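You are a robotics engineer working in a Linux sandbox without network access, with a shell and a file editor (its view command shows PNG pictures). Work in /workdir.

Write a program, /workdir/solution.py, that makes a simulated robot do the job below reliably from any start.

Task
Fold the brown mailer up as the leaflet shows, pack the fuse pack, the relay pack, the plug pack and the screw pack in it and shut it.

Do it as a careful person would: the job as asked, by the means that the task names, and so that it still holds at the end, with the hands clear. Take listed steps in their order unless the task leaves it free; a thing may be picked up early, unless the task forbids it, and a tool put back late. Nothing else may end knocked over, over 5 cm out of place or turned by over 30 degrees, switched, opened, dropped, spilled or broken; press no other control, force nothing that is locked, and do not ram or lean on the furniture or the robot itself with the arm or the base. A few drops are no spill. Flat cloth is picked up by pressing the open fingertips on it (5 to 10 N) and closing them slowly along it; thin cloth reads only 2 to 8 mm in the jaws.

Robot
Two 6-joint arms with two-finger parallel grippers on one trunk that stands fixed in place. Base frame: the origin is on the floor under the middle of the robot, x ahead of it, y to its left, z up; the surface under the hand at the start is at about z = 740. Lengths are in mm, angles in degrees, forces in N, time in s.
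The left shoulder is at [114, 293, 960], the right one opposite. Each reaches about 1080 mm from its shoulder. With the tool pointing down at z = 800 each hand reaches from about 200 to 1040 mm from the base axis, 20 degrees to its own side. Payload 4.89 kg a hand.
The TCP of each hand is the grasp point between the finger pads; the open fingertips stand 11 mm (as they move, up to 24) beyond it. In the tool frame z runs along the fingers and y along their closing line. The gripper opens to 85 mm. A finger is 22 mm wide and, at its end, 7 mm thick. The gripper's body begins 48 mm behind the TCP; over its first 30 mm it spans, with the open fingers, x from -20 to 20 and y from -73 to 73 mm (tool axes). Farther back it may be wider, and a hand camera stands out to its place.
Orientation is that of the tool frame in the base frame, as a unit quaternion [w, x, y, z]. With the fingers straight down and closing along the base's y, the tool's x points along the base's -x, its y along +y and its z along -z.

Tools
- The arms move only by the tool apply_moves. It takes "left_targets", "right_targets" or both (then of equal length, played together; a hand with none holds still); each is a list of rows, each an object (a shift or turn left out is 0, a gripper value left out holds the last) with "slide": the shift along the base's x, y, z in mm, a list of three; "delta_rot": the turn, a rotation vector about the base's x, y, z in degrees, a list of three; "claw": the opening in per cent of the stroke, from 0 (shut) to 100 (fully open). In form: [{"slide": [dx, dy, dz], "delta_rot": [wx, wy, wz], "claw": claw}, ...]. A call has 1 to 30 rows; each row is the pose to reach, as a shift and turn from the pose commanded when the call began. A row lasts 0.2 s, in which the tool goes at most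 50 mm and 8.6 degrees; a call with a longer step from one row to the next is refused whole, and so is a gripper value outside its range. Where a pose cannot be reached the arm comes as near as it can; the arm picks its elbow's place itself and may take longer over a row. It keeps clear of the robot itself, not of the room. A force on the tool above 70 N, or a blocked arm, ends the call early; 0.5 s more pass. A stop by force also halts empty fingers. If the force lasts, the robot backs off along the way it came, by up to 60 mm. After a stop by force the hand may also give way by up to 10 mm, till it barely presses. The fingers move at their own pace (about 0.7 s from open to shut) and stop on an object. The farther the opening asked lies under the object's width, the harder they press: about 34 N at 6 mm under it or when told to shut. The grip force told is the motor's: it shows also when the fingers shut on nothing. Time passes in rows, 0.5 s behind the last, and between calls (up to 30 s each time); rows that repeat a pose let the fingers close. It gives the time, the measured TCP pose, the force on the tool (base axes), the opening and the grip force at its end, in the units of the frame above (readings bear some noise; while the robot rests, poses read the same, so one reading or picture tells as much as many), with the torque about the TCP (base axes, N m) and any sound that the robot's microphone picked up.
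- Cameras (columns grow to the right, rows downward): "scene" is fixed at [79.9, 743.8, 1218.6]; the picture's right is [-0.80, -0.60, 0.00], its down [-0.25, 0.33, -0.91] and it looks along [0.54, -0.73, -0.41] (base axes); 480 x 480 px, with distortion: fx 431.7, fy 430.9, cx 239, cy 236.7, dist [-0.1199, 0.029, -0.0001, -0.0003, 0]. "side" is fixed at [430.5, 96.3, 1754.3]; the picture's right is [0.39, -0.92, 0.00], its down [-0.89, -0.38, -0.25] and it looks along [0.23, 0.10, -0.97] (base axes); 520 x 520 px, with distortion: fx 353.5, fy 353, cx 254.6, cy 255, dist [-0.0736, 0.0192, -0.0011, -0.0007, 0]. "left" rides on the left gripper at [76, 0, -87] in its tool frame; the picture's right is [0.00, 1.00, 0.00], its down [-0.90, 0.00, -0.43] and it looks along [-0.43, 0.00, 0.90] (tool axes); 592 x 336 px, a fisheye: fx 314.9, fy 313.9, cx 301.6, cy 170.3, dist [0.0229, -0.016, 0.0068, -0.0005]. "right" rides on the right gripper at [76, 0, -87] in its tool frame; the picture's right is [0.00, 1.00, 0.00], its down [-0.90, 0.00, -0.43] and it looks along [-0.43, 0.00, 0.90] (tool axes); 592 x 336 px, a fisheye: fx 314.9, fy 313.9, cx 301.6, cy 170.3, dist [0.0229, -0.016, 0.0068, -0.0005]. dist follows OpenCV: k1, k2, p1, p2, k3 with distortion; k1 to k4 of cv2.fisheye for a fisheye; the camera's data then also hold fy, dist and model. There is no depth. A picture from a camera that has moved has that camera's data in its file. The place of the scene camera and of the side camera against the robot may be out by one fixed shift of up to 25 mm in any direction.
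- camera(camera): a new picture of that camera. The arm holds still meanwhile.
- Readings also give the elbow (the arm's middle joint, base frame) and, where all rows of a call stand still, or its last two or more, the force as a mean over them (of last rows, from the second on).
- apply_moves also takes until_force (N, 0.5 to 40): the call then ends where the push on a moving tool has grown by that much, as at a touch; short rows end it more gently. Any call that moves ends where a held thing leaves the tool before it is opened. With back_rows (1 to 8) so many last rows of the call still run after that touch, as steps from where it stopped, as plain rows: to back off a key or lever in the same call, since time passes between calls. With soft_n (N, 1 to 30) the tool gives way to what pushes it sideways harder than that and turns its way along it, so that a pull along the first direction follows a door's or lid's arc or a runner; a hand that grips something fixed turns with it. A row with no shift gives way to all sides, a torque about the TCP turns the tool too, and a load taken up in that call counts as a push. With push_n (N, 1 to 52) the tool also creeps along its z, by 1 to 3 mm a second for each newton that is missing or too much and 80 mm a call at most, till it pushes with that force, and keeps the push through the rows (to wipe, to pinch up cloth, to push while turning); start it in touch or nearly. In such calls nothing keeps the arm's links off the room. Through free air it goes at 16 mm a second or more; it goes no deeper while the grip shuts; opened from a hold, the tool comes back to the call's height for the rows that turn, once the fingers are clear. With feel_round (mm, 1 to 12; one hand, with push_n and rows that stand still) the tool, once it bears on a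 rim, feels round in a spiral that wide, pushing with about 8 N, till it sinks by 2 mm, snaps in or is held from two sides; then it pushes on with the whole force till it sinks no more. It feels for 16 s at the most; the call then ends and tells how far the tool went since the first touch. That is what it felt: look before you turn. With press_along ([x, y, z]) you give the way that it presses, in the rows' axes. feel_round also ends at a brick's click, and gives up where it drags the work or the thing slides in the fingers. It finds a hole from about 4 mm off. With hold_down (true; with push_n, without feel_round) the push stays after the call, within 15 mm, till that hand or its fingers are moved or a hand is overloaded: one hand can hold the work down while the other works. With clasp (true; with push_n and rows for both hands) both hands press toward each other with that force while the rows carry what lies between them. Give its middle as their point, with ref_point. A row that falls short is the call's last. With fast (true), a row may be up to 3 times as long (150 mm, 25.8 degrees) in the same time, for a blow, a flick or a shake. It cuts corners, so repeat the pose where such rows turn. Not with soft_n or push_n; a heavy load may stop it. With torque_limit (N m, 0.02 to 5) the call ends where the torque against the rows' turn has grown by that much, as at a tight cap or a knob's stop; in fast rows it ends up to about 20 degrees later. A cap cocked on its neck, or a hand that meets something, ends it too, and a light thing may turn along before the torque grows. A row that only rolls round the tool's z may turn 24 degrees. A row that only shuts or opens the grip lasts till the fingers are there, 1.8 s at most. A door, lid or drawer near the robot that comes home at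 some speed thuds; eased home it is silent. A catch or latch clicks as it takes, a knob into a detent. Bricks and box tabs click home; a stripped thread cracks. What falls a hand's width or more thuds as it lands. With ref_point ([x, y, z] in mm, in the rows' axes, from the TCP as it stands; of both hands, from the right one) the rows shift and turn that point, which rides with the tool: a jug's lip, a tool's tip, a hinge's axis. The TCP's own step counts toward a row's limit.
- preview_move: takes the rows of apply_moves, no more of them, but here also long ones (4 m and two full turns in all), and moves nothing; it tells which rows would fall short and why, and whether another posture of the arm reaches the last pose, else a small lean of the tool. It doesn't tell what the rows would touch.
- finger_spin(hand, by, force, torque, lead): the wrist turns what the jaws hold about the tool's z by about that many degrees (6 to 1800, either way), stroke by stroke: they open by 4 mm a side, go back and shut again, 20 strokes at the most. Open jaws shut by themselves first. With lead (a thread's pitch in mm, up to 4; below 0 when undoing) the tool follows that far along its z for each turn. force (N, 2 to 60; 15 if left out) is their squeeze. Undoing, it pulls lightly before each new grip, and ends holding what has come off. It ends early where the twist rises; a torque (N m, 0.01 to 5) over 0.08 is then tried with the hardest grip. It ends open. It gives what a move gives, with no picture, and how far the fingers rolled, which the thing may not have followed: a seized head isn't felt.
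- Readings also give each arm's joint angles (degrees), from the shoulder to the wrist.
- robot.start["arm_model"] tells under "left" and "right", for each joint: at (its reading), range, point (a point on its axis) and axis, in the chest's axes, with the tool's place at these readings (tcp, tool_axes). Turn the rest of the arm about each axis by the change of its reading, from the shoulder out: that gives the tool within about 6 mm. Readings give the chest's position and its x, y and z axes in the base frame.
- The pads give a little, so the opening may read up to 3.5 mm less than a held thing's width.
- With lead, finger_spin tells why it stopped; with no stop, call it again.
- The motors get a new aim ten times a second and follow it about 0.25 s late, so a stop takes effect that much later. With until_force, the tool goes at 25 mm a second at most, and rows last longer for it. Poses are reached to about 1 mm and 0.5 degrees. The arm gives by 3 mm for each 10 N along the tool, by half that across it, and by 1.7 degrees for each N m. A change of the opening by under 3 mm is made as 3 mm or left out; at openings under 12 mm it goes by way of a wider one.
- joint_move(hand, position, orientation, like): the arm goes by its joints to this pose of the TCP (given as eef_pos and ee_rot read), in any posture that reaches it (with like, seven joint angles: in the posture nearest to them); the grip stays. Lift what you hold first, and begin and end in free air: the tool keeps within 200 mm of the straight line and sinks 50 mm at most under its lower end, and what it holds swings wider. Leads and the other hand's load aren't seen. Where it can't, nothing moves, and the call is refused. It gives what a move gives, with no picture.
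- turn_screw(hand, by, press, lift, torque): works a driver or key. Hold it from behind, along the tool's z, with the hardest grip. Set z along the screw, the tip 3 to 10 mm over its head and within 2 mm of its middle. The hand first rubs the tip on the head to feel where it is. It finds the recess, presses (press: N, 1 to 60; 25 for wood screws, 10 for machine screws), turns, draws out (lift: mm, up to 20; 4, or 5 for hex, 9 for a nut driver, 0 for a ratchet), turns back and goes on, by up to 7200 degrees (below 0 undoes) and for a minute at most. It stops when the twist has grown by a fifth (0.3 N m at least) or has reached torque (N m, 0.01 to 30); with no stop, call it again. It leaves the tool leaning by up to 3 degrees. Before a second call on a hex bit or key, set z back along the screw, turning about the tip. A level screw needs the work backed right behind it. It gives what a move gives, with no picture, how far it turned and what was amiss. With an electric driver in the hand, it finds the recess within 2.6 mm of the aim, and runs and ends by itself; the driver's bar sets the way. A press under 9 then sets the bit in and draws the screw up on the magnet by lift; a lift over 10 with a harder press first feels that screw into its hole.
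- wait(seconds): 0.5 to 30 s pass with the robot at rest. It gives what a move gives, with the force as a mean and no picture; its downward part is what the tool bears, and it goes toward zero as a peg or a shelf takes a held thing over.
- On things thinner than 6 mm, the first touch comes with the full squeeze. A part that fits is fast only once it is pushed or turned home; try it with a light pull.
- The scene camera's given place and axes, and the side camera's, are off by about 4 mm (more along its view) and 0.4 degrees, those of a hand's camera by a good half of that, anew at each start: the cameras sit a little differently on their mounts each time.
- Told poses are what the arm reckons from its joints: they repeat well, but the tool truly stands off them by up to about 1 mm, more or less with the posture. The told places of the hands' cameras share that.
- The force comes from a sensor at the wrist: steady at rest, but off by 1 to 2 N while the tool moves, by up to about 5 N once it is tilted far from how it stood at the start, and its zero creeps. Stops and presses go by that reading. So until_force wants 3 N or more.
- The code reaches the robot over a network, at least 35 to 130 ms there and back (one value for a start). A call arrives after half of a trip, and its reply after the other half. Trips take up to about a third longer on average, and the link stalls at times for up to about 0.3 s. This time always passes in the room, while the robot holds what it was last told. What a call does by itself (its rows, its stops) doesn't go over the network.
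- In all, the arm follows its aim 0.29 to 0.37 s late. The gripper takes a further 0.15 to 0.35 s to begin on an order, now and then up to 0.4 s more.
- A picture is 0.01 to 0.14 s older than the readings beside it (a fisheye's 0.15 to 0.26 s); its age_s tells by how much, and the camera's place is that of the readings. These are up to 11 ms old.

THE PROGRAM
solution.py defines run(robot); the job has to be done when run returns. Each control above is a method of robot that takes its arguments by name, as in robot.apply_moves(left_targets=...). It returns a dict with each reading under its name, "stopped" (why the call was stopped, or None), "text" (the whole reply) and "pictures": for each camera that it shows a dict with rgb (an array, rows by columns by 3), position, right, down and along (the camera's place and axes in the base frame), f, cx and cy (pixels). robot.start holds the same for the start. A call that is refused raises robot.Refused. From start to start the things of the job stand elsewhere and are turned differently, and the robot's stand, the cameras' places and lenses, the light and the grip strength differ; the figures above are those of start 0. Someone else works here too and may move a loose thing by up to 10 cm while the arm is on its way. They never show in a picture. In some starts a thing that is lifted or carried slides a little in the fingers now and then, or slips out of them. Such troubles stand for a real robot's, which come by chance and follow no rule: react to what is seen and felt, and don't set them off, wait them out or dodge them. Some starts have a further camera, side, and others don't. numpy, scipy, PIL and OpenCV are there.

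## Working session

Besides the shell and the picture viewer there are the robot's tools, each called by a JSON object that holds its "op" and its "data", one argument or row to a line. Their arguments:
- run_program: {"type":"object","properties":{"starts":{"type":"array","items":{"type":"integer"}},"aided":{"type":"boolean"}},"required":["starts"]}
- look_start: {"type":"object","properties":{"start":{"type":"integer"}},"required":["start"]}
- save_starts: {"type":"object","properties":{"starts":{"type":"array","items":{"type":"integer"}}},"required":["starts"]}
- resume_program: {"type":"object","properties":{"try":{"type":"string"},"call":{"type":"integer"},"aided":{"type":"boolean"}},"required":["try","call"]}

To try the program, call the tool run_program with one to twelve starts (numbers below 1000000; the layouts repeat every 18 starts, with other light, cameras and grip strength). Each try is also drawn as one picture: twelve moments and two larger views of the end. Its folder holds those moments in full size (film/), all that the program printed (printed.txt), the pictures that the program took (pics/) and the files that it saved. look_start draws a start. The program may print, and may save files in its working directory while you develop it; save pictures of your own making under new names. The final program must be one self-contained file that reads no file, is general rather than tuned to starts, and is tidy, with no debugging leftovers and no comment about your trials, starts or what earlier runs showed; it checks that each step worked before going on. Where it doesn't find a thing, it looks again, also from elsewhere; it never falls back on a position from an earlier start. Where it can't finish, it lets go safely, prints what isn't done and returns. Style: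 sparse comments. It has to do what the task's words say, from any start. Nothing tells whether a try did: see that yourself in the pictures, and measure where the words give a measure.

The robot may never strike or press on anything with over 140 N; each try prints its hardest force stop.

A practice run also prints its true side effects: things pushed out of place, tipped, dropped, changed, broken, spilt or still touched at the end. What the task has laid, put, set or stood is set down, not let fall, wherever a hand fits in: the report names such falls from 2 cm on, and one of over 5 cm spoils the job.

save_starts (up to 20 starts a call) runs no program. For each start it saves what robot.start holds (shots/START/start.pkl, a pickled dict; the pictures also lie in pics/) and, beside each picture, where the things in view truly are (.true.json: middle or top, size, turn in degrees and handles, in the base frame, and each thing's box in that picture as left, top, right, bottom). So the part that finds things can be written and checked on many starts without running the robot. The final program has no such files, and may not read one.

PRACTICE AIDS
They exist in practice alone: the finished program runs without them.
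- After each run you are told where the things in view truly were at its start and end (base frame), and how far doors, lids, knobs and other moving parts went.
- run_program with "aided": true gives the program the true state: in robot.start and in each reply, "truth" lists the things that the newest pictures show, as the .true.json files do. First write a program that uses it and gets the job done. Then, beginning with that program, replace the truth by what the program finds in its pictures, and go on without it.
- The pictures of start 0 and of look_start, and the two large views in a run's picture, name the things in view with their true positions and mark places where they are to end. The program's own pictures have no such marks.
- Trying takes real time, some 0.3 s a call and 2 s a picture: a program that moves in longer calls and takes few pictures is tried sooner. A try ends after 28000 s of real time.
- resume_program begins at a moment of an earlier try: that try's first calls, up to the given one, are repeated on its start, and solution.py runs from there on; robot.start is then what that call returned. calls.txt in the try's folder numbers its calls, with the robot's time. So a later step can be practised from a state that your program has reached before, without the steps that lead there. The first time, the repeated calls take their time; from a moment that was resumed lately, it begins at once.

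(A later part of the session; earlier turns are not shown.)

```bash
cd /workdir; dev/L | cut -c1-170
```

```text
/workdir/runs/033_start3
[3 282s] entry F=88 LBE=90 LFE=90 LIW=91 LOW=90 LWT=90 ROW=36 | l [-90.  -15.5  31.4] F[0.4 0.5 0.7] g10 | r [187.6 -16.   44.2] F[0.6 0.8 0.7] g0
[5 285s] up RFE=90 RIW=13 ROW=90 RWT=24 | box [0. 0. 2.] 0 t1 | r [ 69.8 -15.7  96.6] F[ 3.  -0.4  0.8] g0
[7 287s] opened RWT=35 | r [ 84.  -16.1  83.5] F[0.4 0.1 1.7] g44
[9 291s] bend 158 RBE=93 RFE=93 RIW=60 RWT=98 | box [-2.  1.  1.] 0 t0 | l [-91.9 -15.4  31.4] F[-5.8  0.9  0.1] g10 | r [ 91.  -14.1  32.2] F[ 0.7 -0.7 15.8] g52
[11 293s] bend 169 RBE=89 RFE=89 RIW=63 | box [ 3.  -0.1  1. ] 0 t0 | l [-87.2 -16.1  31.3] F[ 9.   0.8 -0.2] g10 | r [ 98.4 -15.1  32.2] F[-11.8  -0.2   9.8] g52
[13 295s] bend 180 RWT=97 | box [ 9.  -1.2  2. ] 0 t0 | l [-81.1 -16.7  31.5] F[26.7  0.8 -0.2] g10 | r [105.  -16.5  32. ] F[-26.3  -1.2   3. ] g51
[15 297s] drag RIW=65 | box [ 9.  -0.2  1. ] 0 t0
STOP 16 stopped in row 5 (right hand): the held thing left the tool; the commanded pose is now the measured one
[18 299s] over RBE=85 RFE=85 RIW=43 ROW=48 RWT=70 | box [-9.   0.2  2. ] 0 t0 | l [-99.  -15.5  31.7] F[ 0.3 -0.  -0.4] g10 | r [ 89.4 -16.8  65.2] F[ 0.1 -0.5  0.5] g0
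[20 301s] seated RIW=46 ROW=47 RWT=74 | box [-9.   0.2  2. ] 0 t0 | r [ 89.4 -16.4  59.2] F[ 2.8 -4.9 20.8] g0
[21 302s] off RIW=39 RWT=61 | r [ 98.5 -16.7  77.1] F[-0.2 -0.7 -0.2] g0
[23 308s] wing 90 RIW=36 RLW=-5 | box [ -0.3 -20.    2. ] -11 t1 | l [-91.1 -18.   31.4] F[-5.3 -8.7  1.7] g13 | r [ 90.1  18.3 115.2] F[7.  8.7 2.7] g0
[26 319s] got 161 lid=9 RLW=-7 | box [ -0.3 -16.    2. ] -9 t1 | r [ 52.2  31.  114.1] F[4.2 6.3 1.9] g0
[28 322s] wing done RLW=1 RWT=56 | box [-0. -1.  2.] 0 t1 | l [-90.  -15.5  31.5] F[ 1.1  0.3 -0.2] g10 | r [140.7  17.  138.8] F[0.6 0.5 0.3] g0
[31 326s] held RIW=44 ROW=43 RWT=77 | box [-0. -1.  2.] 0 t0 | r [ 93.9 -14.3  59.4] F[ 0.7 -5.7 33.7] g0
[35 334s] wing 90 LLW=85 RIW=40 ROW=41 RWT=81 | box [-1. -1.  4.] 2 t2 | l [-87.4  15.8 112.7] F[ 0.8 -0.3 -1.4] g0 | r [ 96.  -12.6  58.6] F[ 6.6 -4.7 37.3] g0
[38 345s] got 160 LLW=154 lid=-3 RIW=38 ROW=39 RWT=84 | box [-2.  1.  5.] 1 t2 | l [-51.1  29.7 112.3] F[ 1.6 -1.2 -1.5] g0
[40 348s] wing done LLW=91 | box [-3.   1.1  3. ] 1 t1 | l [-140.8   17.2  139.1] F[ 2.  -0.8 -1.7] g0
[43 354s] pinched lid=0 RIW=35 ROW=37 RWT=87 | box [0. 0. 3.] 0 t1 | l [-20.2  54.  188.8] F[ 1.6 -0.4  0.1] g3
[45 360s] bent RIW=33 RWT=89 tuck=76 | box [-1.  0.  3.] 0 t1 | l [-21.4  29.8 172. ] F[ 0.6 -0.5 -1.8] g3 | r [ 99.6 -14.   56.7] F[ 7.  -0.7 38.3] g0
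[49 365s] flap done B=90 ROW=34 RWT=91 tuck=42 | box [-1.  0.  2.] 0 t0 | l [-20.3   4.9 214.2] F[ 1.7  0.7 -1.7] g30
[51 368s] entry RIW=31 | box [0. 1. 2.] 0 t0 | l [-10.3  51.9 188.1] F[ 0.4  0.7 -0.1] g16
[53 371s] flap 75 F=90 lid=8 RWT=92 tuck=52 | box [-1.  1.  1.] 0 t0 | l [-10.4  42.6 172.4] F[0.3 0.4 2.8] g38
[55 373s] flap 112 ROW=33 tuck=100 | box [-1.  1.  1.] 0 t0 | l [-10.7  38.7 154.3] F[-1.9 -1.1  7.2] g36
[57 375s] lid 25 lid=32 RIW=30 RWT=94 tuck=103 | box [-1.  1.  1.] 0 t0 | l [-10.6   3.1 135.9] F[-2.  -1.8  4.6] g35
[59 377s] lid 50 lid=43 RIW=27 RLW=-41 RWT=97 tuck=105 | box [-1.  1.  1.] 0 t0 | l [-10.2 -17.5 112.6] F[ 0.7  3.5 16.4] g41
[61 379s] lid 65 lid=63 RLW=-78 ROW=31 | box [-1.  1.  1.] 0 t0 | l [ -9.8 -27.7  84.6] F[ 1.5 -3.6  6.3] g40 | r [101.  -13.7  55. ] F[10.5 -2.3 38.2] g0
[63 381s] opened  | box [-1.  1.  1.] 0 t0 | l [-10.5 -37.3  75.9] F[-0.5  4.4  2.8] g66
[65 385s] down lid=90 RLW=-73 tuck=90 | box [-2.   1.1  1. ] 0 t0 | l [-10.4 -58.4  57.3] F[ 0.9 -0.6  1.3] g66
[67 389s] lifted ROW=29 | box [-3.   1.1  1. ] 0 t0 | l [-10.4 -58.7  97.9] F[ 1.2  0.2 -0.8] g66
```

```bash
cd /workdir; ls; ls dev; cat dev/base.py dev/model.py
```

```text
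dev
pics
runs
shots
solution.py
start0
L
a.png
b.png
base.py
cam.py
chk.py
e1.py
e2.py
e3.py
e4.py
fold.py
geo.py
m0.png
m1.png
mk.sh
mock.py
model.py
mont.py
o012.png
o016.png
o1.py
o2.py
o3.py
o4.py
o5.py
off.sh
paths.py
seq.py
summ.py
t1.py
import re
import numpy as np, cv2
from scipy.spatial.transform import Rotation as Rot

np.set_printoptions(precision=1, suppress=True, linewidth=200)
HANDS = ('left', 'right')
DOWN = np.diag([-1., 1., -1.])
def Rx(a): return Rot.from_euler('x', a, degrees=True).as_matrix()
def Ry(a): return Rot.from_euler('y', a, degrees=True).as_matrix()
def Rz(a): return Rot.from_euler('z', a, degrees=True).as_matrix()
def q2m(q): return Rot.from_quat([q[1], q[2], q[3], q[0]]).as_matrix()
def rv(R): return np.degrees(Rot.from_matrix(R).as_rotvec())
def vr(v): return Rot.from_rotvec(np.radians(v)).as_matrix()
def V(*a): return np.array(a, float)
def unit(v): return np.asarray(v, float) / np.linalg.norm(v)
def sin(a): return np.sin(np.radians(a))
def cos(a): return np.cos(np.radians(a))
def tip_len(gap): return np.sqrt(57.5 ** 2 - (37 - (85.2 - gap) / 2) ** 2) - 33

class Arms:
    def __init__(s, robot):
        s.r = robot; s.last = robot.start
        s.p, s.R = {}, {}; s.n = 0
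        for h in HANDS: s.sync(h)
    def sync(s, h):
        s.p[h] = s.pos(h); s.R[h] = q2m(s.last[h + '_ee_rot'])
    def pos(s, h): return np.array(s.last[h + '_eef_pos'], float)
    def force(s, h): return np.array(s.last[h + '_contact_force'], float)
    def rot(s, h): return q2m(s.last[h + '_ee_rot'])
    def tips(s, h): return s.pos(h) + s.rot(h)[:, 2] * tip_len(min(s.gap(h), 85.2))
    def gap(s, h): return s.last[h + '_finger_gap']
    def move(s, step=40, astep=8, hold=0, carrying=False, **kw):
        """left=/right=: list of (p, R, gap) waypoints, played together."""
        ways = {h: kw.pop(h) for h in HANDS if h in kw}
        ways = {h: w for h, w in ways.items() if w}
        cur = {h: (s.p[h], s.R[h]) for h in ways}
        poses = {h: [] for h in ways}
        for i in range(max(map(len, ways.values()))):
            goal = {}
            for h, w in ways.items():
                p, R, g = w[min(i, len(w) - 1)]
                goal[h] = (cur[h][0] if p is None else np.array(p, float), cur[h][1] if R is None else R, g)
            n = max(1, *(int(np.ceil(max(np.linalg.norm(goal[h][0] - cur[h][0]) / step, np.linalg.norm(rv(goal[h][1] @ cur[h][1].T)) / astep) - 1e-6)) for h in ways))
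            for h in ways:
                (p0, R0), (p, R, g) = cur[h], goal[h]
                w = rv(R @ R0.T)
                poses[h] += [(p0 + (p - p0) * k / n, vr(w * k / n) @ R0, g) for k in range(1, n + 1)]
                cur[h] = (p, R)
        for h in ways: poses[h] += poses[h][-1:] * hold
        for k in range(0, len(next(iter(poses.values()))), 30):
            args = {}
            for h in ways:
                rows = []
                for a, b, g in poses[h][k:k + 30]:
                    row = dict(slide=list(map(float, a - s.p[h])), delta_rot=list(map(float, rv(b @ s.R[h].T))))
                    if g is not None: row['claw'] = float(np.clip(g / 85.2 * 100, 0, 100))
                    rows.append(row)
                args[h + '_targets'] = rows
            s.last = s.r.apply_moves(**args, **kw); s.n += 1
            for h in ways: s.p[h], s.R[h] = poses[h][k:k + 30][-1][:2]
            for h in ways:
                if not s.last['stopped'] and 'push_n' not in kw and np.linalg.norm(s.pos(h) - s.p[h]) > 22:
                    log('SHORT', s.n, h, s.pos(h) - s.p[h], s.last[h + '_joint angles']); raise SystemExit
            if s.last['stopped'] or 'push_n' in kw:
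                for h in ways: s.sync(h)
            if s.last['stopped'] and 'until_force' not in kw: log('STOP', s.n, s.last['stopped'])
            if 'held thing left' in (s.last['stopped'] or '') and not carrying:
                row = k + int(re.search(r'row (\d+)', s.last['stopped']).group(1)) - 1
                return s.move(step=50, astep=8.5, **{h: poses[h][row:] for h in ways}, **kw)
            if s.last['stopped']: break
        return s.last
    def go(s, h, p=None, R=None, gap=None, **kw):
        return s.move(**{h: [(p, R, gap)]}, **kw)

class Frame:
    def __init__(s, o, yaw): s.o = np.array(o, float); s.yaw = yaw; s.M = Rz(yaw)
    def P(s, *p): return s.o + s.M @ (V(*p) if len(p) == 3 else np.asarray(p[0], float))
    def inv(s, p): return s.M.T @ (np.asarray(p, float) - s.o)
    def R(s, z, x=None, y=None):
        z = unit(z)
        if x is None: x = np.cross(y, z)
        x = unit(np.asarray(x, float) - z * (z @ x))
        return s.M @ np.column_stack([x, np.cross(z, x), z])
    def pose(s, tip, R, gap=0, off=(0, 0, 0)):
        return (s.P(tip) - R @ (V(0, 0, tip_len(gap)) + off), R, gap)

SHORT = {'front wall': 'F', 'back wall': 'B', 'lid': 'lid', 'tuck flap': 'tuck'}
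def short(n):
    n = n[13:]
    return SHORT.get(n) or ''.join(w[0] for w in n.split()).upper()
def truth(A, cam=None):
    if cam: A.n += 1; A.last = dict(A.last, truth=A.r.camera(camera=cam).get('truth'))
    return {t['name']: t for t in A.last.get('truth') or []}
def true_frame(A, cam=None):
    m = truth(A, cam)['brown mailer']
    return Frame([m['centre'][0], m['centre'][1], 740], m['yaw'])
SEEN = {}
def rep(A, B, tag, cam=None):
    T = truth(A, cam)
    s = ' '.join(f"{short(n)}={t['now']:.0f}" for n, t in sorted(T.items()) if 'now' in t and abs(t['now'] - SEEN.get(n, 0)) >= 1.5 and not SEEN.update({n: t['now']}))
    m = T.get('brown mailer')
    if m: s += f" | box {B.inv(m['centre'])} {m['yaw'] - B.yaw:.0f} t{m['tilt']}"
    for h in HANDS:
        tip = A.pos(h) + q2m(A.last[h + '_ee_rot'])[:, 2] * tip_len(min(A.gap(h), 85.2))
        if np.abs(tip - SEEN.get(h, 0)).max() > 1.5: SEEN[h] = tip; s += f" | {h[0]} {B.inv(tip)} F{B.M.T @ A.force(h)} g{A.gap(h):.0f}"
    extra = [l for l in A.last['text'].split('\n') if not l.startswith(('left', 'right', 'chest', 't:', 'stops so far', 'taken'))]
    extra = [e.replace('the commanded pose now lies on the row', '#').split('#')[0].replace('the force on the tool changed by as much as was asked', 'touch') for e in extra]
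    s = s.replace('| box [0. 0. 2.] 0 t0 ', '').replace('| box [0. 0. 1.] 0 t0 ', '')
    log(f"[{A.n} {A.last['t']:.0f}s]", tag, s, *extra)
def log(*a):
    with open('log.txt', 'a') as f: print(*a, file=f)

# The blank, in its own frame: u along the floor, v toward the lid, z up from the table.
CARD = 2.6
MID = CARD / 2
SIDE_U, WALL_V, EAR_U, WING_U = 93.2, 54.0, 89.6, 82.0
HEIGHT, LID_LEN, FLAP_LEN = 59.1, 104.8, 54.0
TOP_U, INNER_U, END_U = 152.3, 159.0, 215.0
LID_V = WALL_V + HEIGHT
FLAP_V = LID_V + LID_LEN

def _mirror(half):
    return half + [(-u, v) for u, v in half[::-1]]

def _die_line():
    """name: (parent, point on the crease, crease axis, outline)"""
    d = {'floor': (None, None, None, _mirror([(SIDE_U, -WALL_V), (SIDE_U, WALL_V)])),
         'front': ('floor', (0, -WALL_V), (-1, 0), _mirror([(3.8, -103.6), (7.2, -105.8), (9.5, -109.2), (10.3, -LID_V), (EAR_U, -LID_V), (EAR_U, -WALL_V)])),
         'back': ('floor', (0, WALL_V), (1, 0), _mirror([(EAR_U, WALL_V), (EAR_U, LID_V)])),
         'lid': ('back', (0, LID_V), (1, 0), _mirror([(WING_U, LID_V), (WING_U, FLAP_V)])),
         'flap': ('lid', (0, FLAP_V), (1, 0), _mirror([(77.5, FLAP_V), (77.5, 252), (76, 259.5), (71.5, 266), (65, 270.5), (57.5, 272)]))}
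    ear = [(EAR_U, 56.5), (135, 56.5), (139.3, 60), (139.3, 96), (114, 110), (EAR_U, 111.5)]
    wing = [(WING_U, 115.5), (90, 116.5), (100, 121), (110, 129), (120, 140), (127, 150), (132, 160), (132, 195.5), (WING_U, 211.5)]
    for s, k in ((-1, 'L'), (1, 'R')):
        def put(name, parent, u, outline):
            d[name + k] = (parent, (s * u, 0), (0, -s), [(s * a, b) for a, b in outline])
        put('fear', 'front', EAR_U, [(a, -b) for a, b in ear])
        put('bear', 'back', EAR_U, ear)
        put('wing', 'lid', WING_U, wing)
        put('outer', 'floor', SIDE_U, [(SIDE_U, -55), (TOP_U, -55), (TOP_U, 55), (SIDE_U, 55)])
        put('top', 'outer' + k, TOP_U, [(TOP_U, -52), (INNER_U, -52), (INNER_U, 52), (TOP_U, 52)])
        put('inner', 'top' + k, INNER_U, [(INNER_U, -52), (END_U, -48.5), (END_U, 48.5), (INNER_U, 52)])
    return d

DIE = _die_line()

def placements(angles):
    """name: (R, t) that carry a panel from the flat blank to its folded place."""
    out = {}
    for name, (parent, point, axis, _) in DIE.items():
        if parent is None:
            out[name] = (np.eye(3), np.zeros(3))
            continue
        Rp, tp = out[parent]
        R = vr(V(*axis, 0) * angles.get(name, 0))
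        c = V(*point, MID)
        out[name] = (Rp @ R, Rp @ (c - R @ c) + tp)
    return out
```

```bash
cd /workdir; cat dev/paths.py dev/fold.py dev/seq.py dev/e3.py dev/mk.sh dev/L
```

```text
# Hand poses in the blank's frame. UPRIGHT: fingers down, closing along u, camera toward the front wall.
UPRIGHT = np.array([[0, -1, 0], [-1, 0, 0], [0, 0, -1.]])
UP = V(0, 0, 1)
HAND = {-1: 'left', 1: 'right'}

def lean(side=0, front=0, turn=0):
    return Rx(front) @ Ry(side) @ Rz(turn) @ UPRIGHT

def corners(gap, fingers=(-1, 1)):
    """Fingertip corners in the tool frame, from the middle of the tips."""
    h = gap / 2
    return np.array([(x * w, f * y, z) for f in fingers for x in (-1, 1) for w, y, z in ((11, h, 0), (11, h + 6.5, 0), (10, h + 12, -6))])

def against(point, normal, R, gap=0):
    """Where the middle of the tips is when they touch a plane from the side of its normal."""
    return np.asarray(point, float) - normal * (corners(gap) @ R.T @ normal).min()

def finger_on(point, normal, R, finger):
    """Where one finger's inner tip edge is when its nearest corners touch a plane at a point."""
    k = corners(0, (finger,)) @ R.T
    low = (k @ normal).min()
    near = k[k @ normal < low + 1.5].mean(0)
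    return point - near + normal * (near @ normal - low)

def at(B, tip, R, gap=0):
    return B.pose(tip, B.M @ R, gap)

def back_off(pose, by):
    return (pose[0] - pose[1][:, 2] * by, pose[1], pose[2])

def shifted(pose, by):
    return (pose[0] + by, pose[1], pose[2])

def press_pose(B, u, v, R, gap=0, z=CARD):
    return at(B, against((u, v, z), UP, R, gap), R, gap)

def scoop_pose(E, length, a, finger, yaw, roll, depth=0, gap=40, turn=0, x=None, front=0):
    """One finger's narrow side on the free edge of a panel that stands at angle a.
    E lies on the crease with y toward the floor; the edge meets the finger `depth` above its tip."""
    R = Rx(front) @ Rz(yaw) @ Ry(roll)
    side = finger * (gap / 2 + 6)
    x = side if x is None else x
    if a <= 90:
        edge = V(x, -length * cos(a) - MID * sin(a), length * sin(a)) - R @ V(0, 0, depth)
    else:
        r = length - depth
        edge = V(x, -r * cos(a) - MID * sin(a), r * sin(a) - MID * cos(a) + MID * min(1, (a - 90) / 20))
    return at(E, edge - R @ V(side, 11, 0), R @ lean(turn=turn), gap)

def back_wall_pose(B, a, s=1):
    k = np.interp(a, [100, 135], [0, 1])
    r = 47
    u = s * (66 - 36 * k)
    R = Rx(np.clip(a - 90, -32, 0)) @ Ry(s * (50 - 45 * k)) @ Rx(np.interp(a, [90, 115, 150], [-19, -24, -5])) @ UPRIGHT
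    n = V(0, sin(a), -cos(a))
    c = V(u, WALL_V + r * cos(a), MID + r * sin(a)) + MID * n
    k = corners(0) @ R.T
    k = k[k @ n < (k @ n).min() + 3].mean(0)
    return at(B, against(c - k + n * (k @ n), n, R), R)

def wall_pose(B, w, a, u, R, inside, r=45):
    """Shut fingertips on one face of the front (w = -1) or back wall when it stands at angle a."""
    n = V(0, w * sin(a), -cos(a)) * (-1 if inside else 1)
    return at(B, against(V(u, w * (WALL_V + r * cos(a)), MID + r * sin(a)) + MID * n, n, R), R)

def ear_pose(B, s, w, a, hinge, r, z, side, front):
    R = Rz(s * w * np.interp(a, [-55, 15], [35, 0])) @ lean(side * s, np.interp(a, [40, 100], [0, front]))
    n = V(s * sin(a), w * cos(a), 0)
    c = V(s * (hinge + r * cos(a)), w * (WALL_V - r * sin(a)), z) + MID * n
    return at(B, against(c, n, R), R)

def roll_pose(B, s, outer, bend, gap=44, v=-16):
    """The inner finger on the side's last panel, the outer finger behind the outer wall."""
    way = lambda a: V(s * cos(a), 0, sin(a))
    a = outer + bend
    r = np.interp(bend, [140, 158, 180], [43, 41, 31])
    n = V(s * sin(a), 0, -cos(a))
    c = V(s * SIDE_U, v, MID) + HEIGHT * way(outer) + (INNER_U - TOP_U) * way(outer + bend / 2) + r * way(a) + MID * n
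    tilt = np.interp(a, [40, 100, 180, 235], [58, 30, 18, 0])
    R = lean(s * tilt)
    pad = finger_on(c, n, R, s)
    return at(B, pad - s * R[:, 1] * gap / 2, R, gap)

def lid_frame(lid):
    """Along the lid from its crease, and out of its outer face."""
    return V(0, -sin(lid), cos(lid)), V(0, cos(lid), sin(lid))

LID_HINGE = V(0, WALL_V, MID + HEIGHT)

def flap_pinch_pose(B, s, flap, gap, depth=30, u=0):
    hinge = LID_HINGE + V(u, 0, LID_LEN)
    return at(B, hinge + lid_frame(flap)[0] * (FLAP_LEN - depth), lean(0, flap, 90 * s), gap)

def corner_pose(B, s, lid, flap, u=0, r=34):
    """One fingertip on the flap, the other on the lid, both from outside."""
    along, out = lid_frame(lid)
    hinge = LID_HINGE + V(u, 0, 0) + along * LID_LEN
    down, n = lid_frame(lid + flap)
    R = lean(0, np.interp(lid, [0, 65], [-12, 30]), 90 * s)
    pad = finger_on(hinge + down * r + n * MID, n, R, s)
    across = -s * R[:, 1]
    gap = ((hinge - pad) @ out + MID) / (across @ out) + np.interp(flap, [85, 110], [5, 0])
    return at(B, pad + across * gap / 2, R, gap)

def lid_pose(B, s, lid, gap, u=0, r=70):
    """The rear fingertip on the lid."""
    along, out = lid_frame(lid)
    R = lean(0, np.interp(lid, [65, 90], [30, 8]), 90 * s)
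    pad = LID_HINGE + V(u, 0, 0) + along * r + out * MID
    return at(B, pad + s * R[:, 1] * gap / 2, R, gap)

PRESS = 6.0

def steps(a, b, most):
    return np.linspace(a, b, int(np.ceil(abs(b - a) / most)) + 1)

class Folder:
    def __init__(s, robot):
        s.A = Arms(robot)
        s.B = None

    def note(s, tag, cam=None):
        rep(s.A, s.B, tag, cam)

    def above(s, pose, z):
        return shifted(pose, V(0, 0, max(0, s.B.o[2] + z - pose[0][2])))

    def down_to(s, pose):
        return [shifted(pose, UP * 25), shifted(pose, UP * 1)]

    def hold(s, h, force=24):
        s.A.go(h, push_n=force, hold_down=True, hold=3, press_along=[0, 0, -1])

    def let_go(s, h):
        A = s.A
        A.sync(h)
        A.go(h, A.p[h] + UP * 28, None, A.gap(h) + 5 if A.gap(h) > 5 else None)
        A.sync(h)

    def touch(s, h, way, reach):
        A = s.A
        A.go(h, A.p[h] + way * reach, until_force=5, step=2.5)
        return bool(A.last['stopped'])

    def scoop(s, h, E, length, turn=0, gap=40, lead=-1, roll=8):
        """Lift a free edge with one finger's corner until the other finger gets below it."""
        A = s.A
        first = scoop_pose(E, length, 0, lead, 5 * lead, 0, gap=gap, turn=turn)
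        inward = E.M[:, 1]
        A.move(**{h: [shifted(first, UP * 4 - inward * 6)]}, hold=1)
        s.touch(h, -UP, 7)
        floor = A.p[h][2] - first[0][2]
        s.note(f'table {floor:.1f}')
        rest = A.force(h) @ inward
        rise = UP * (max(floor, -1.2) + .4)
        for give in (2.2, 4, 6, 8):
            A.move(**{h: [shifted(first, rise + inward * give)]}, step=5, hold=2)
            push = rest - A.force(h) @ inward
            if push > 2.5: break
        s.note(f'edge {give} {push:.1f}')
        E = Frame(E.o + inward * (give - push / 2.7) + rise, E.yaw)
        depth = (gap + 12) * sin(roll)
        a = np.degrees(np.arcsin(depth / length))
        pose = lambda k, finger, yaw, d=0: scoop_pose(E, length - 2, a * k, finger, yaw * lead, -roll * k * lead, d, gap, turn)
        A.move(**{h: [pose(0, lead, 5)] + [pose(k, lead, 5) for k in (.25, .5, .75, 1)] + [pose(1, lead, 2.5), pose(1, lead, 0), pose(1, -lead, -2, depth), pose(1, -lead, -4, depth)]})
        s.note('scooped')
        return E, a, depth

    def reached(s, h, hinge, flat, upright):
        """The angle to which the fingertips, as measured, have pushed a panel."""
        A, B = s.A, s.B
        k = (A.tips(h) + corners(A.gap(h)) @ A.rot(h).T - B.P(hinge)) @ B.M
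        x, y = k @ flat, k @ upright
        return np.degrees(np.arctan2(y, x) % (2 * np.pi) + np.arcsin(MID / np.hypot(x, y))).max()

    def overbend(s, h, pose, start, goal, press, seconds, crease):
        """Bend a crease far past square and dwell there: it then keeps about 0.6 of the bend."""
        way = [shifted(pose(a), press * np.interp(a, [goal - 25, goal], [0, 1])) for a in steps(start, goal, 8)[1:]]
        s.A.move(**{h: way}, hold=int(seconds * 5))
        got = s.reached(h, *crease)
        s.note(f'got {got:.0f}', 'side')
        return got

    def break_back_crease(s):
        """Hold the back wall flat and lift the floor: the lid's crease then carries no load."""
        A, B = s.A, s.B
        E = Frame(B.P(0, WALL_V, 0), B.yaw)
        length = WALL_V + LID_V
        grip = press_pose(B, 0, 94, lean(-22, -36, -90))
        start = shifted(scoop_pose(E, length, 0, -1, -5, 0), -E.M[:, 1] * 6)
        A.move(left=[s.above(grip, 120)] + s.down_to(grip), right=[s.above(start, 120), s.above(start, 30)])
        s.hold('left')
        s.note('held', 'side')
        E, a0, depth = s.scoop('right', E, length, roll=14)
        pose = lambda a: scoop_pose(E, length - 2, a, 1, 4, 14, depth)
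        A.move(right=[pose(t) for t in np.r_[steps(a0, 45, 3)[1:], steps(45, 111, 7)[1:]]], hold=20)
        s.note('up')
        A.move(right=[pose(t) for t in steps(111, 60, 10)[1:]])
        s.note('eased', 'side')
        R = lean(-20, 0, -90)
        side = lambda a: at(B, against(V(-180, WALL_V - 54 * cos(a), CARD + 54 * sin(a)), V(0, sin(a), cos(a)), R, 60), R, 60)
        s.let_go('left')
        A.move(left=[shifted(side(75), UP * 50 + B.M[:, 1] * 40)])
        s.note('free', 'side')
        A.move(left=[side(a) for a in steps(75, 0, 6)], right=[pose(max(a - 15, a0 + 1)) for a in steps(75, 0, 6)])
        s.note('rocked', 'side')
        A.go('right', A.p['right'] - B.M[:, 1] * 15 + UP * 5)
        s.note('down', 'side')

    def set_back_wall(s):
        A, B = s.A, s.B
        s.hold('left', 40)
        pose = lambda a: back_wall_pose(B, a)
        entry = pose(46)
        beside = shifted(entry, B.M @ V(100, 0, 4))
        A.move(right=[at(B, (40, -135, 70), lean(15), 0), at(B, (195, -20, 70), lean(30)), at(B, (195, 70, 55), lean(45, -20)), beside, entry])
        s.note('entry', 'side')
        s.overbend('right', pose, 46, 160, -UP * 11, 10, (V(0, WALL_V, MID), V(0, 1, 0), UP))
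        A.move(right=[pose(a) for a in steps(160, 84, 10)])
        s.note('eased', 'side')
        A.move(right=[pose(78), shifted(pose(78), B.M @ V(8, 4, 28)), shifted(pose(78), B.M @ V(110, 0, 32))])
        s.note('back done', 'side')
        push = lambda a: wall_pose(B, 1, a, 72, Rz(-15) @ lean(55, 15), True, 42)
        A.move(right=[shifted(push(120), B.M @ V(110, 0, 25))] + [push(a) for a in (120, 105, 98, 93, 89, 89, 110)])
        s.note('squared', 'side')

    def set_front_wall(s):
        A, B = s.A, s.B
        E = Frame(B.P(-44, -WALL_V, 0), B.yaw)
        start = shifted(scoop_pose(E, HEIGHT, 0, -1, -5, 0), -E.M[:, 1] * 6)
        grip = press_pose(B, -76, 27, lean(-45, 12))
        s.let_go('left')
        A.move(left=[press_pose(B, -165, -10, lean(-45, 12), z=30), press_pose(B, -100, 15, lean(-45, 12), z=14), shifted(grip, UP * 8), shifted(grip, UP)],
               right=[at(B, (55, -30, 50), lean(45, 20), 40), s.above(start, 60), s.above(start, 30)])
        s.hold('left', 40)
        s.note('held', 'side')
        E, a0, depth = s.scoop('right', E, HEIGHT, roll=8)
        def pose(a):
            k = np.interp(a, [40, 95], [0, 1])
            return scoop_pose(E, HEIGHT - np.interp(a, [15, 45, 90], [2, 1, 0]), a, 1, 4 * (1 - k), 8 + 4 * k, depth + 3 * k, 40 * (1 - k), x=26 - 10 * k, front=np.interp(a, [100, 135], [0, 13]))
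        A.move(right=[pose(a) for a in steps(a0, 95, 5)[1:]])
        s.note('up', 'side')
        s.overbend('right', pose, 95, 160, -UP * 6, 10, (V(0, -WALL_V, MID), V(0, -1, 0), UP))
        push = lambda a: wall_pose(B, -1, a, 20, lean(15), True, 50)
        over = lambda pose: s.above(pose, 96)
        A.move(right=[pose(t) for t in steps(160, 80, 10)] + [over(pose(80)), over(push(112))] + [push(a) for a in (112, 100, 95, 90, 90, 100)] + [over(push(100)), at(B, (90, -110, 90), lean(30))])
        s.note('front done', 'side')

    def hold_floor(s, side):
        A, B, h = s.A, s.B, HAND[side]
        grip = press_pose(B, 45 * side, -3, lean(0, 6, 45 * side))
        A.move(**{h: [at(B, (165 * side, -60, 90), lean(20 * side, 8, 45 * side), 0), at(B, (45 * side, -22, 80), lean(0, 9, 45 * side)), at(B, (45 * side, -7, 35), lean(0, 6, 45 * side)), shifted(grip, UP)]})
        s.hold(h)
        s.note('held', 'side')

    def set_ears(s, side):
        A, B, h = s.A, s.B, HAND[side]
        for w in (-1, 1):
            pose = lambda a: ear_pose(B, side, w, a, EAR_U, *((29, 11, 45, 0) if w < 0 else (30, 16, 51, 10)))
            entry = shifted(pose(-62), B.M @ V(0, 6 * w, 0))
            A.move(**{h: [back_off(entry, 90), entry] + [pose(a) for a in steps(-62, 90, 12)]})
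            s.note('ear 90', 'side')
            s.overbend(h, pose, 90, 146, V(0, 0, 0), 5, (V(side * EAR_U, w * WALL_V, 0), V(side, 0, 0), V(0, -w, 0)))
            A.move(**{h: [pose(a) for a in steps(146, 70, 12)[1:]] + [back_off(pose(70), 90)]})
            s.note('ear done', 'side')

    def square_walls(s, side):
        """Folding the ears pushes the walls out; leaning walls would lift the ears into the side wall's way."""
        A, B, h = s.A, s.B, HAND[side]
        back = lambda a: back_wall_pose(B, a, side)
        front = lambda a: wall_pose(B, -1, a, 66 * side, lean(45 * side, 15), False)
        beside = lambda pose: shifted(pose, B.M @ V(110 * side, 0, 30))
        for pose in (back, front):
            A.move(**{h: [beside(pose(72))] + [pose(a) for a in (72, 80, 86, 92, 92, 72)] + [beside(pose(72))]})
            s.note('squared', 'side')

    def raise_side(s, side):
        A, B, h = s.A, s.B, HAND[side]
        E = Frame(B.P(side * SIDE_U, 0, 0), B.yaw + 90 * side)
        length = END_U + 2.5 - SIDE_U
        start = shifted(scoop_pose(E, length, 0, side, 5 * side, 0, gap=46), -E.M[:, 1] * 6)
        A.move(**{h: [s.above(start, 100), s.above(start, 50)]})
        E, a0, depth = s.scoop(h, E, length, gap=46, lead=side, roll=12)
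        pose = lambda a: scoop_pose(E, length - np.interp(a, [15, 45], [2, 1.5]), a, -side, -4 * side, -12 * side, depth, 46)
        A.move(**{h: [pose(t) for t in steps(a0, 80, 5)[1:]]}, hold=15)
        s.note(f'side', 'side')
        A.move(**{h: [pose(t) for t in steps(80, 36, 12)[1:]] + [shifted(pose(36), -E.M[:, 1] * 25)]})
        s.note('eased', 'side')

    def roll_side(s, side):
        A, B, h = s.A, s.B, HAND[side]
        pose = lambda *k: roll_pose(B, side, *k)
        entry = pose(32, 0, 0)
        A.move(**{h: [back_off(entry, 60), entry]})
        s.note('entry', 'side')
        A.move(**{h: [pose(*k, 0) for k in ((50, 2), (60, 5), (70, 8), (80, 11), (90, 15), (90, 30), (90, 42))]})
        s.note('up', 'side')
        A.move(**{h: [pose(90, 42 + gap / 5, gap) for gap in steps(0, 44, 9)[1:]]}, hold=2)
        s.note('opened', 'side')
        A.move(**{h: [pose(90, k) for k in steps(52, 158, 10)[1:]]}, hold=1)
        s.note('bend 158', 'side')
        out = B.M[:, 0] * side
        for a, b in ((158, 169), (169, 180)):
            A.move(**{h: [shifted(pose(90, k), out * np.interp(k, [160, 180], [0, 7])) for k in steps(a, b, 3)[1:]]}, hold=1)
            s.note(f'bend {b}', 'side')
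        A.move(**{h: [shifted(pose(90, 180), out * 7 - UP * z) for z in steps(0, 10, 2.5)[1:]]}, hold=1)
        s.note('drag', 'side')

    def seat_side(s, side):
        A, B, h = s.A, s.B, HAND[side]
        over = lambda z, gap: at(B, (side * 89.5, -16, z), lean(0, 3), gap)
        A.move(**{h: [over(22, 44)] + [over(74, 44)] + [over(74, 0)] * 3 + [over(65, 0)]})
        s.note('over', 'side')
        s.hold(h, 22)
        s.note('seated', 'side')

    def pinch_wall(s, side):
        A, B, h = s.A, s.B, HAND[side]
        over = lambda z, gap: at(B, (side * 89.9, -16, z), lean(0, 3), gap)
        A.move(**{h: [over(76, 26)] * 2 + [over(32, 26)]})
        A.go(h, gap=0)
        s.note('pinched', 'side')

    def unpinch(s, side):
        A, B, h = s.A, s.B, HAND[side]
        A.go(h, gap=26)
        A.sync(h)
        A.go(h, A.p[h] + UP * 50)

    def hold_wall(s, side, force=40):
        A, B, h = s.A, s.B, HAND[side]
        grip = press_pose(B, side * 94, -16, lean(25 * side), z=HEIGHT + CARD)
        A.move(**{h: [shifted(grip, UP * 20 + B.M[:, 0] * side * 10), shifted(grip, UP * 2)]})
        s.hold(h, force)
        s.note('held', 'side')

    def set_wing(s, side):
        A, B, h = s.A, s.B, HAND[side]
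        pose = lambda a: ear_pose(B, side, 1, a, WING_U, 38, 112, 58, 6)
        entry = pose(-25)
        A.move(**{h: [at(B, (side * 175, -20, 130), lean(50 * side)), back_off(entry, 45), entry] + [pose(a) for a in steps(-25, 90, 12)]})
        s.note('wing 90', 'side')
        s.overbend(h, pose, 90, 160, V(0, 0, 0), 8, (V(side * WING_U, WALL_V, 0), V(side, 0, 0), V(0, -1, 0)))
        A.move(**{h: [pose(a) for a in steps(160, 76, 12)[1:]] + [back_off(pose(76), 50)]})
        s.note('wing done', 'side')

    def break_flap(s, side):
        A, B, h = s.A, s.B, HAND[side]
        pose = lambda flap, gap, depth=30: flap_pinch_pose(B, side, flap, gap, depth, 20 * side)
        A.move(**{h: [at(B, (side * 150, 0, 225), lean(20 * side, 0, 45 * side), 30), pose(0, 30, -20), pose(0, 30)]})
        A.go(h, gap=0)
        s.note('pinched', 'side')
        A.move(**{h: [pose(f, 0) for f in steps(0, 78, 8)[1:]]}, hold=15)
        s.note('bent', 'side')
        A.move(**{h: [pose(f, 0) for f in steps(78, 45, 8)[1:]]})
        A.go(h, gap=30)
        A.move(**{h: [pose(45, 30, -15)]})
        s.note('flap done', 'side')

    def shut_lid(s, side):
        A, B, h = s.A, s.B, HAND[side]
        u = 10 * side
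        pose = lambda *k: corner_pose(B, side, *k, u)
        entry = pose(0, 35)
        A.move(**{h: [at(B, (u, 0, 235), lean(0, 10, 90 * side), entry[2]), shifted(entry, UP * 25), entry]})
        s.note('entry', 'side')
        for a, b in ((35, 75), (75, 112)):
            A.move(**{h: [pose(0, f) for f in steps(a, b, 7)[1:]]}, hold=2)
            s.note(f'flap {b}', 'side')
        for a, b in ((0, 25), (25, 50), (50, 65)):
            A.move(**{h: [pose(t, 112) for t in steps(a, b, 6)[1:]]}, hold=1)
            s.note(f'lid {b}', 'side')
        A.move(**{h: [lid_pose(B, side, 65 + 3 * k, 41 + 25 * k, u) for k in steps(0, 1, .2)[1:]]}, hold=1)
        s.note('opened', 'side')
        A.move(**{h: [lid_pose(B, side, t, 66, u, np.interp(t, [68, 90], [70, 80])) for t in steps(68, 91, 4)[1:]]}, hold=10)
        s.note('down', 'side')
        A.move(**{h: [shifted(lid_pose(B, side, 90, 66, u, 80), UP * z) for z in (3, 8, 15, 25, 40)]}, hold=10)
        s.note('lifted', 'side')
def sequence(J, frame, first=0, last=99):
    A = J.A
    def out():
        B = J.B
        J.let_go('left')
        A.move(left=[at(B, (-120, 0, 50), lean(-45, 10), 0), at(B, (-180, -70, 80), lean(-40), 0)]); J.note('out')
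    def out2():
        B = J.B
        J.let_go('right')
        A.move(right=[at(B, (45, -22, 80), lean(0, 9, 45), 0), at(B, (165, -60, 90), lean(20, 8, 45), 0)]); J.note('out')
    def off(h):
        J.let_go(h); J.note('off')
    todo = [J.set_back_wall, J.set_front_wall, lambda: J.set_ears(1), lambda: J.hold_floor(1), out, lambda: J.set_ears(-1), lambda: J.square_walls(-1), lambda: J.raise_side(-1), lambda: J.roll_side(-1),
            lambda: J.seat_side(-1), lambda: off('left'), lambda: J.pinch_wall(-1), out2, lambda: J.raise_side(1), lambda: J.roll_side(1), lambda: J.seat_side(1),
            lambda: off('right'), lambda: J.set_wing(1), lambda: J.hold_wall(1), lambda: J.unpinch(-1), lambda: J.set_wing(-1), lambda: J.break_flap(-1), lambda: J.shut_lid(-1)]
    for f in todo[first:last]: f(); frame()
def run(robot):
    J = Folder(robot); A = J.A; J.B = B = true_frame(A, 'side')
    sequence(J, lambda: setattr(J, 'B', true_frame(A)), 14)
    for c in ('left', 'right'): robot.camera(camera=c)
#!/bin/bash
cd /workdir; cat dev/base.py "$@" > solution.py
#!/bin/bash
d=$(ls -d /workdir/runs/* | tail -1); echo $d; cat $(find $d -name log.txt)
```

```bash
cd /workdir; for r in 029 031 032 033; do echo == $r; grep -A9 -E "\] up R|\] up L|\] up [A-Z]+=.*OW" $(find runs/${r}_start3 -name log.txt) | grep -E "OW|WT|IW|bend|drag|squeez" | cut -c1-200 | tail -22; done
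```

```text
== 029
== 031
[47 211s] up LFE=90 LIW=14 LOW=90 LWT=26 | l [-69.5 -15.6  95.9] F[-1.   0.8  0.1] g0
[49 214s] opened LBE=90 LWT=37 | l [-86.2 -16.   80.7] F[ 0.7 -0.7  1.7] g50
[51 216s] bend 130 LIW=62 LWT=65 | box [-1.  -0.2  1. ] 0 t0 | l [-74.7 -15.7  36.7] F[-0.5 -0.5  2.5] g41
[53 218s] bend 155 LIW=86 LWT=67 | box [-1.  -0.2  1. ] 0 t0 | l [-82.4 -15.6  29.5] F[-1.5  1.5  3.9] g26
[55 220s] bend 165 LIW=97 | box [-1.  -0.2  1. ] 0 t0 | l [-86.1 -15.7  28. ] F[-1.5 -0.1  1.6] g20
[57 222s] bend 172 LIW=106 LWT=65 | box [-1.  -0.2  1. ] 0 t0 | l [-88.1 -15.9  27.8] F[-2.3  0.3 -0.2] g14
[59 223s] bend 180 LIW=114 | box [-1.  -0.2  1. ] 0 t0 | l [-90.6 -15.9  27.9] F[-1.7  1.1 -4.2] g10
[61 225s] squeeze  | box [-1.  -0.2  1. ] 0 t0
[63 228s] over LBE=85 LFE=85 LIW=77 LOW=50 LWT=41 | l [-89.3 -16.2  65.2] F[0.3 0.6 0.4] g0 | r [39.6 -0.2  2.5] F[ 3.5 -2.3 23.1] g0
== 032
[69 229s] up LFE=90 LIW=13 LOW=90 LWT=26 | l [-69.8 -16.2  95.8] F[-0.8  0.4  0.4] g0
[71 231s] opened LWT=36 | l [-86.7 -15.9  81.4] F[ 0.9 -0.1  1.9] g50
[73 234s] bend 130 LBE=90 LIW=24 LWT=99 | l [-74.6 -15.8  36.7] F[0.8 0.3 2.4] g41
[76 237s] bend 155 LIW=50 | l [-82.  -15.7  29.9] F[0.5 0.9 3.8] g26
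[78 239s] bend 165 LIW=62 | l [-85.3 -16.1  28.7] F[ 1.6 -1.7  1.9] g20
[80 240s] bend 172 LIW=68 LWT=94 | box [0. 0. 1.] 0 t0
[82 242s] bend 180 LIW=93 LWT=77 | box [-1.  0.  1.] 0 t0 | l [-89.2 -15.9  30.4] F[ 6.3 -1.2  2.2] g15 | r [43.6 -1.7  2.6] F[-0.9 -2.  23.3] g0
[84 245s] squeeze B=87 F=87 LIW=108 LWT=72 | box [-1.  1.  1.] 0 t0 | l [-91.5 -15.8  31. ] F[-1.  -2.8  4.1] g9
[86 247s] drag  | box [-1.  1.  1.] 0 t0
[109 285s] up RFE=90 RIW=13 ROW=90 RWT=24 | box [0. 0. 3.] 0 t1 | r [ 70.  -16.6  96.4] F[ 3.  -0.2  0.4] g0
[111 287s] opened RWT=35 | r [ 87.3 -16.1  81.7] F[ 0.9 -0.2  1.9] g50
[113 290s] bend 130 RBE=90 RIW=23 RWT=99 | box [ 1. -0.  2.] 0 t0 | r [ 74.4 -15.8  36.9] F[-0.1 -1.1  2.5] g41
[115 291s] bend 155 RIW=54 | r [ 82.5 -16.5  29.6] F[1.1 1.  2. ] g23
[117 293s] bend 165 RIW=60 | box [ 1. -0.  2.] 0 t0 | r [ 85.1 -16.9  28.7] F[-2.2 -1.   2.5] g20
[119 295s] bend 172 RIW=64 RWT=96 | box [ 1. -0.  2.] 0 t0
[121 297s] bend 180 RIW=76 ROW=89 RWT=89 | box [ 3.  -0.1  2. ] 0 t0 | l [-88.1 -15.8  31.4] F[ 6.6  0.9 -0.4] g10 | r [ 88.2 -16.5  30.6] F[-5.8 -0.8  1.2] g18
[123 298s] squeeze  | box [ 3.  -0.1  2. ] 0 t0
[125 300s] drag RIW=79 RWT=86 | box [2. 1. 1.] 0 t0
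[127 304s] over RBE=85 RFE=85 RIW=52 ROW=49 RWT=64 | box [-2. -1.  2.] 0 t0 | l [-91.9 -16.6  31.3] F[-0.  -0.9  1.7] g10 | r [ 89.9 -16.4  65.3] F[-0.2 -0.4  0.2] g0
== 033
[5 285s] up RFE=90 RIW=13 ROW=90 RWT=24 | box [0. 0. 2.] 0 t1 | r [ 69.8 -15.7  96.6] F[ 3.  -0.4  0.8] g0
[7 287s] opened RWT=35 | r [ 84.  -16.1  83.5] F[0.4 0.1 1.7] g44
[9 291s] bend 158 RBE=93 RFE=93 RIW=60 RWT=98 | box [-2.  1.  1.] 0 t0 | l [-91.9 -15.4  31.4] F[-5.8  0.9  0.1] g10 | r [ 91.  -14.1  32.2] F[ 0.7 -0.7 15.8] g52
[11 293s] bend 169 RBE=89 RFE=89 RIW=63 | box [ 3.  -0.1  1. ] 0 t0 | l [-87.2 -16.1  31.3] F[ 9.   0.8 -0.2] g10 | r [ 98.4 -15.1  32.2] F[-11.8  -0.2   9.8] g52
[13 295s] bend 180 RWT=97 | box [ 9.  -1.2  2. ] 0 t0 | l [-81.1 -16.7  31.5] F[26.7  0.8 -0.2] g10 | r [105.  -16.5  32. ] F[-26.3  -1.2   3. ] g51
[15 297s] drag RIW=65 | box [ 9.  -0.2  1. ] 0 t0
[18 299s] over RBE=85 RFE=85 RIW=43 ROW=48 RWT=70 | box [-9.   0.2  2. ] 0 t0 | l [-99.  -15.5  31.7] F[ 0.3 -0.  -0.4] g10 | r [ 89.4 -16.8  65.2] F[ 0.1 -0.5  0.5] g0
[20 301s] seated RIW=46 ROW=47 RWT=74 | box [-9.   0.2  2. ] 0 t0 | r [ 89.4 -16.4  59.2] F[ 2.8 -4.9 20.8] g0
[21 302s] off RIW=39 RWT=61 | r [ 98.5 -16.7  77.1] F[-0.2 -0.7 -0.2] g0
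```

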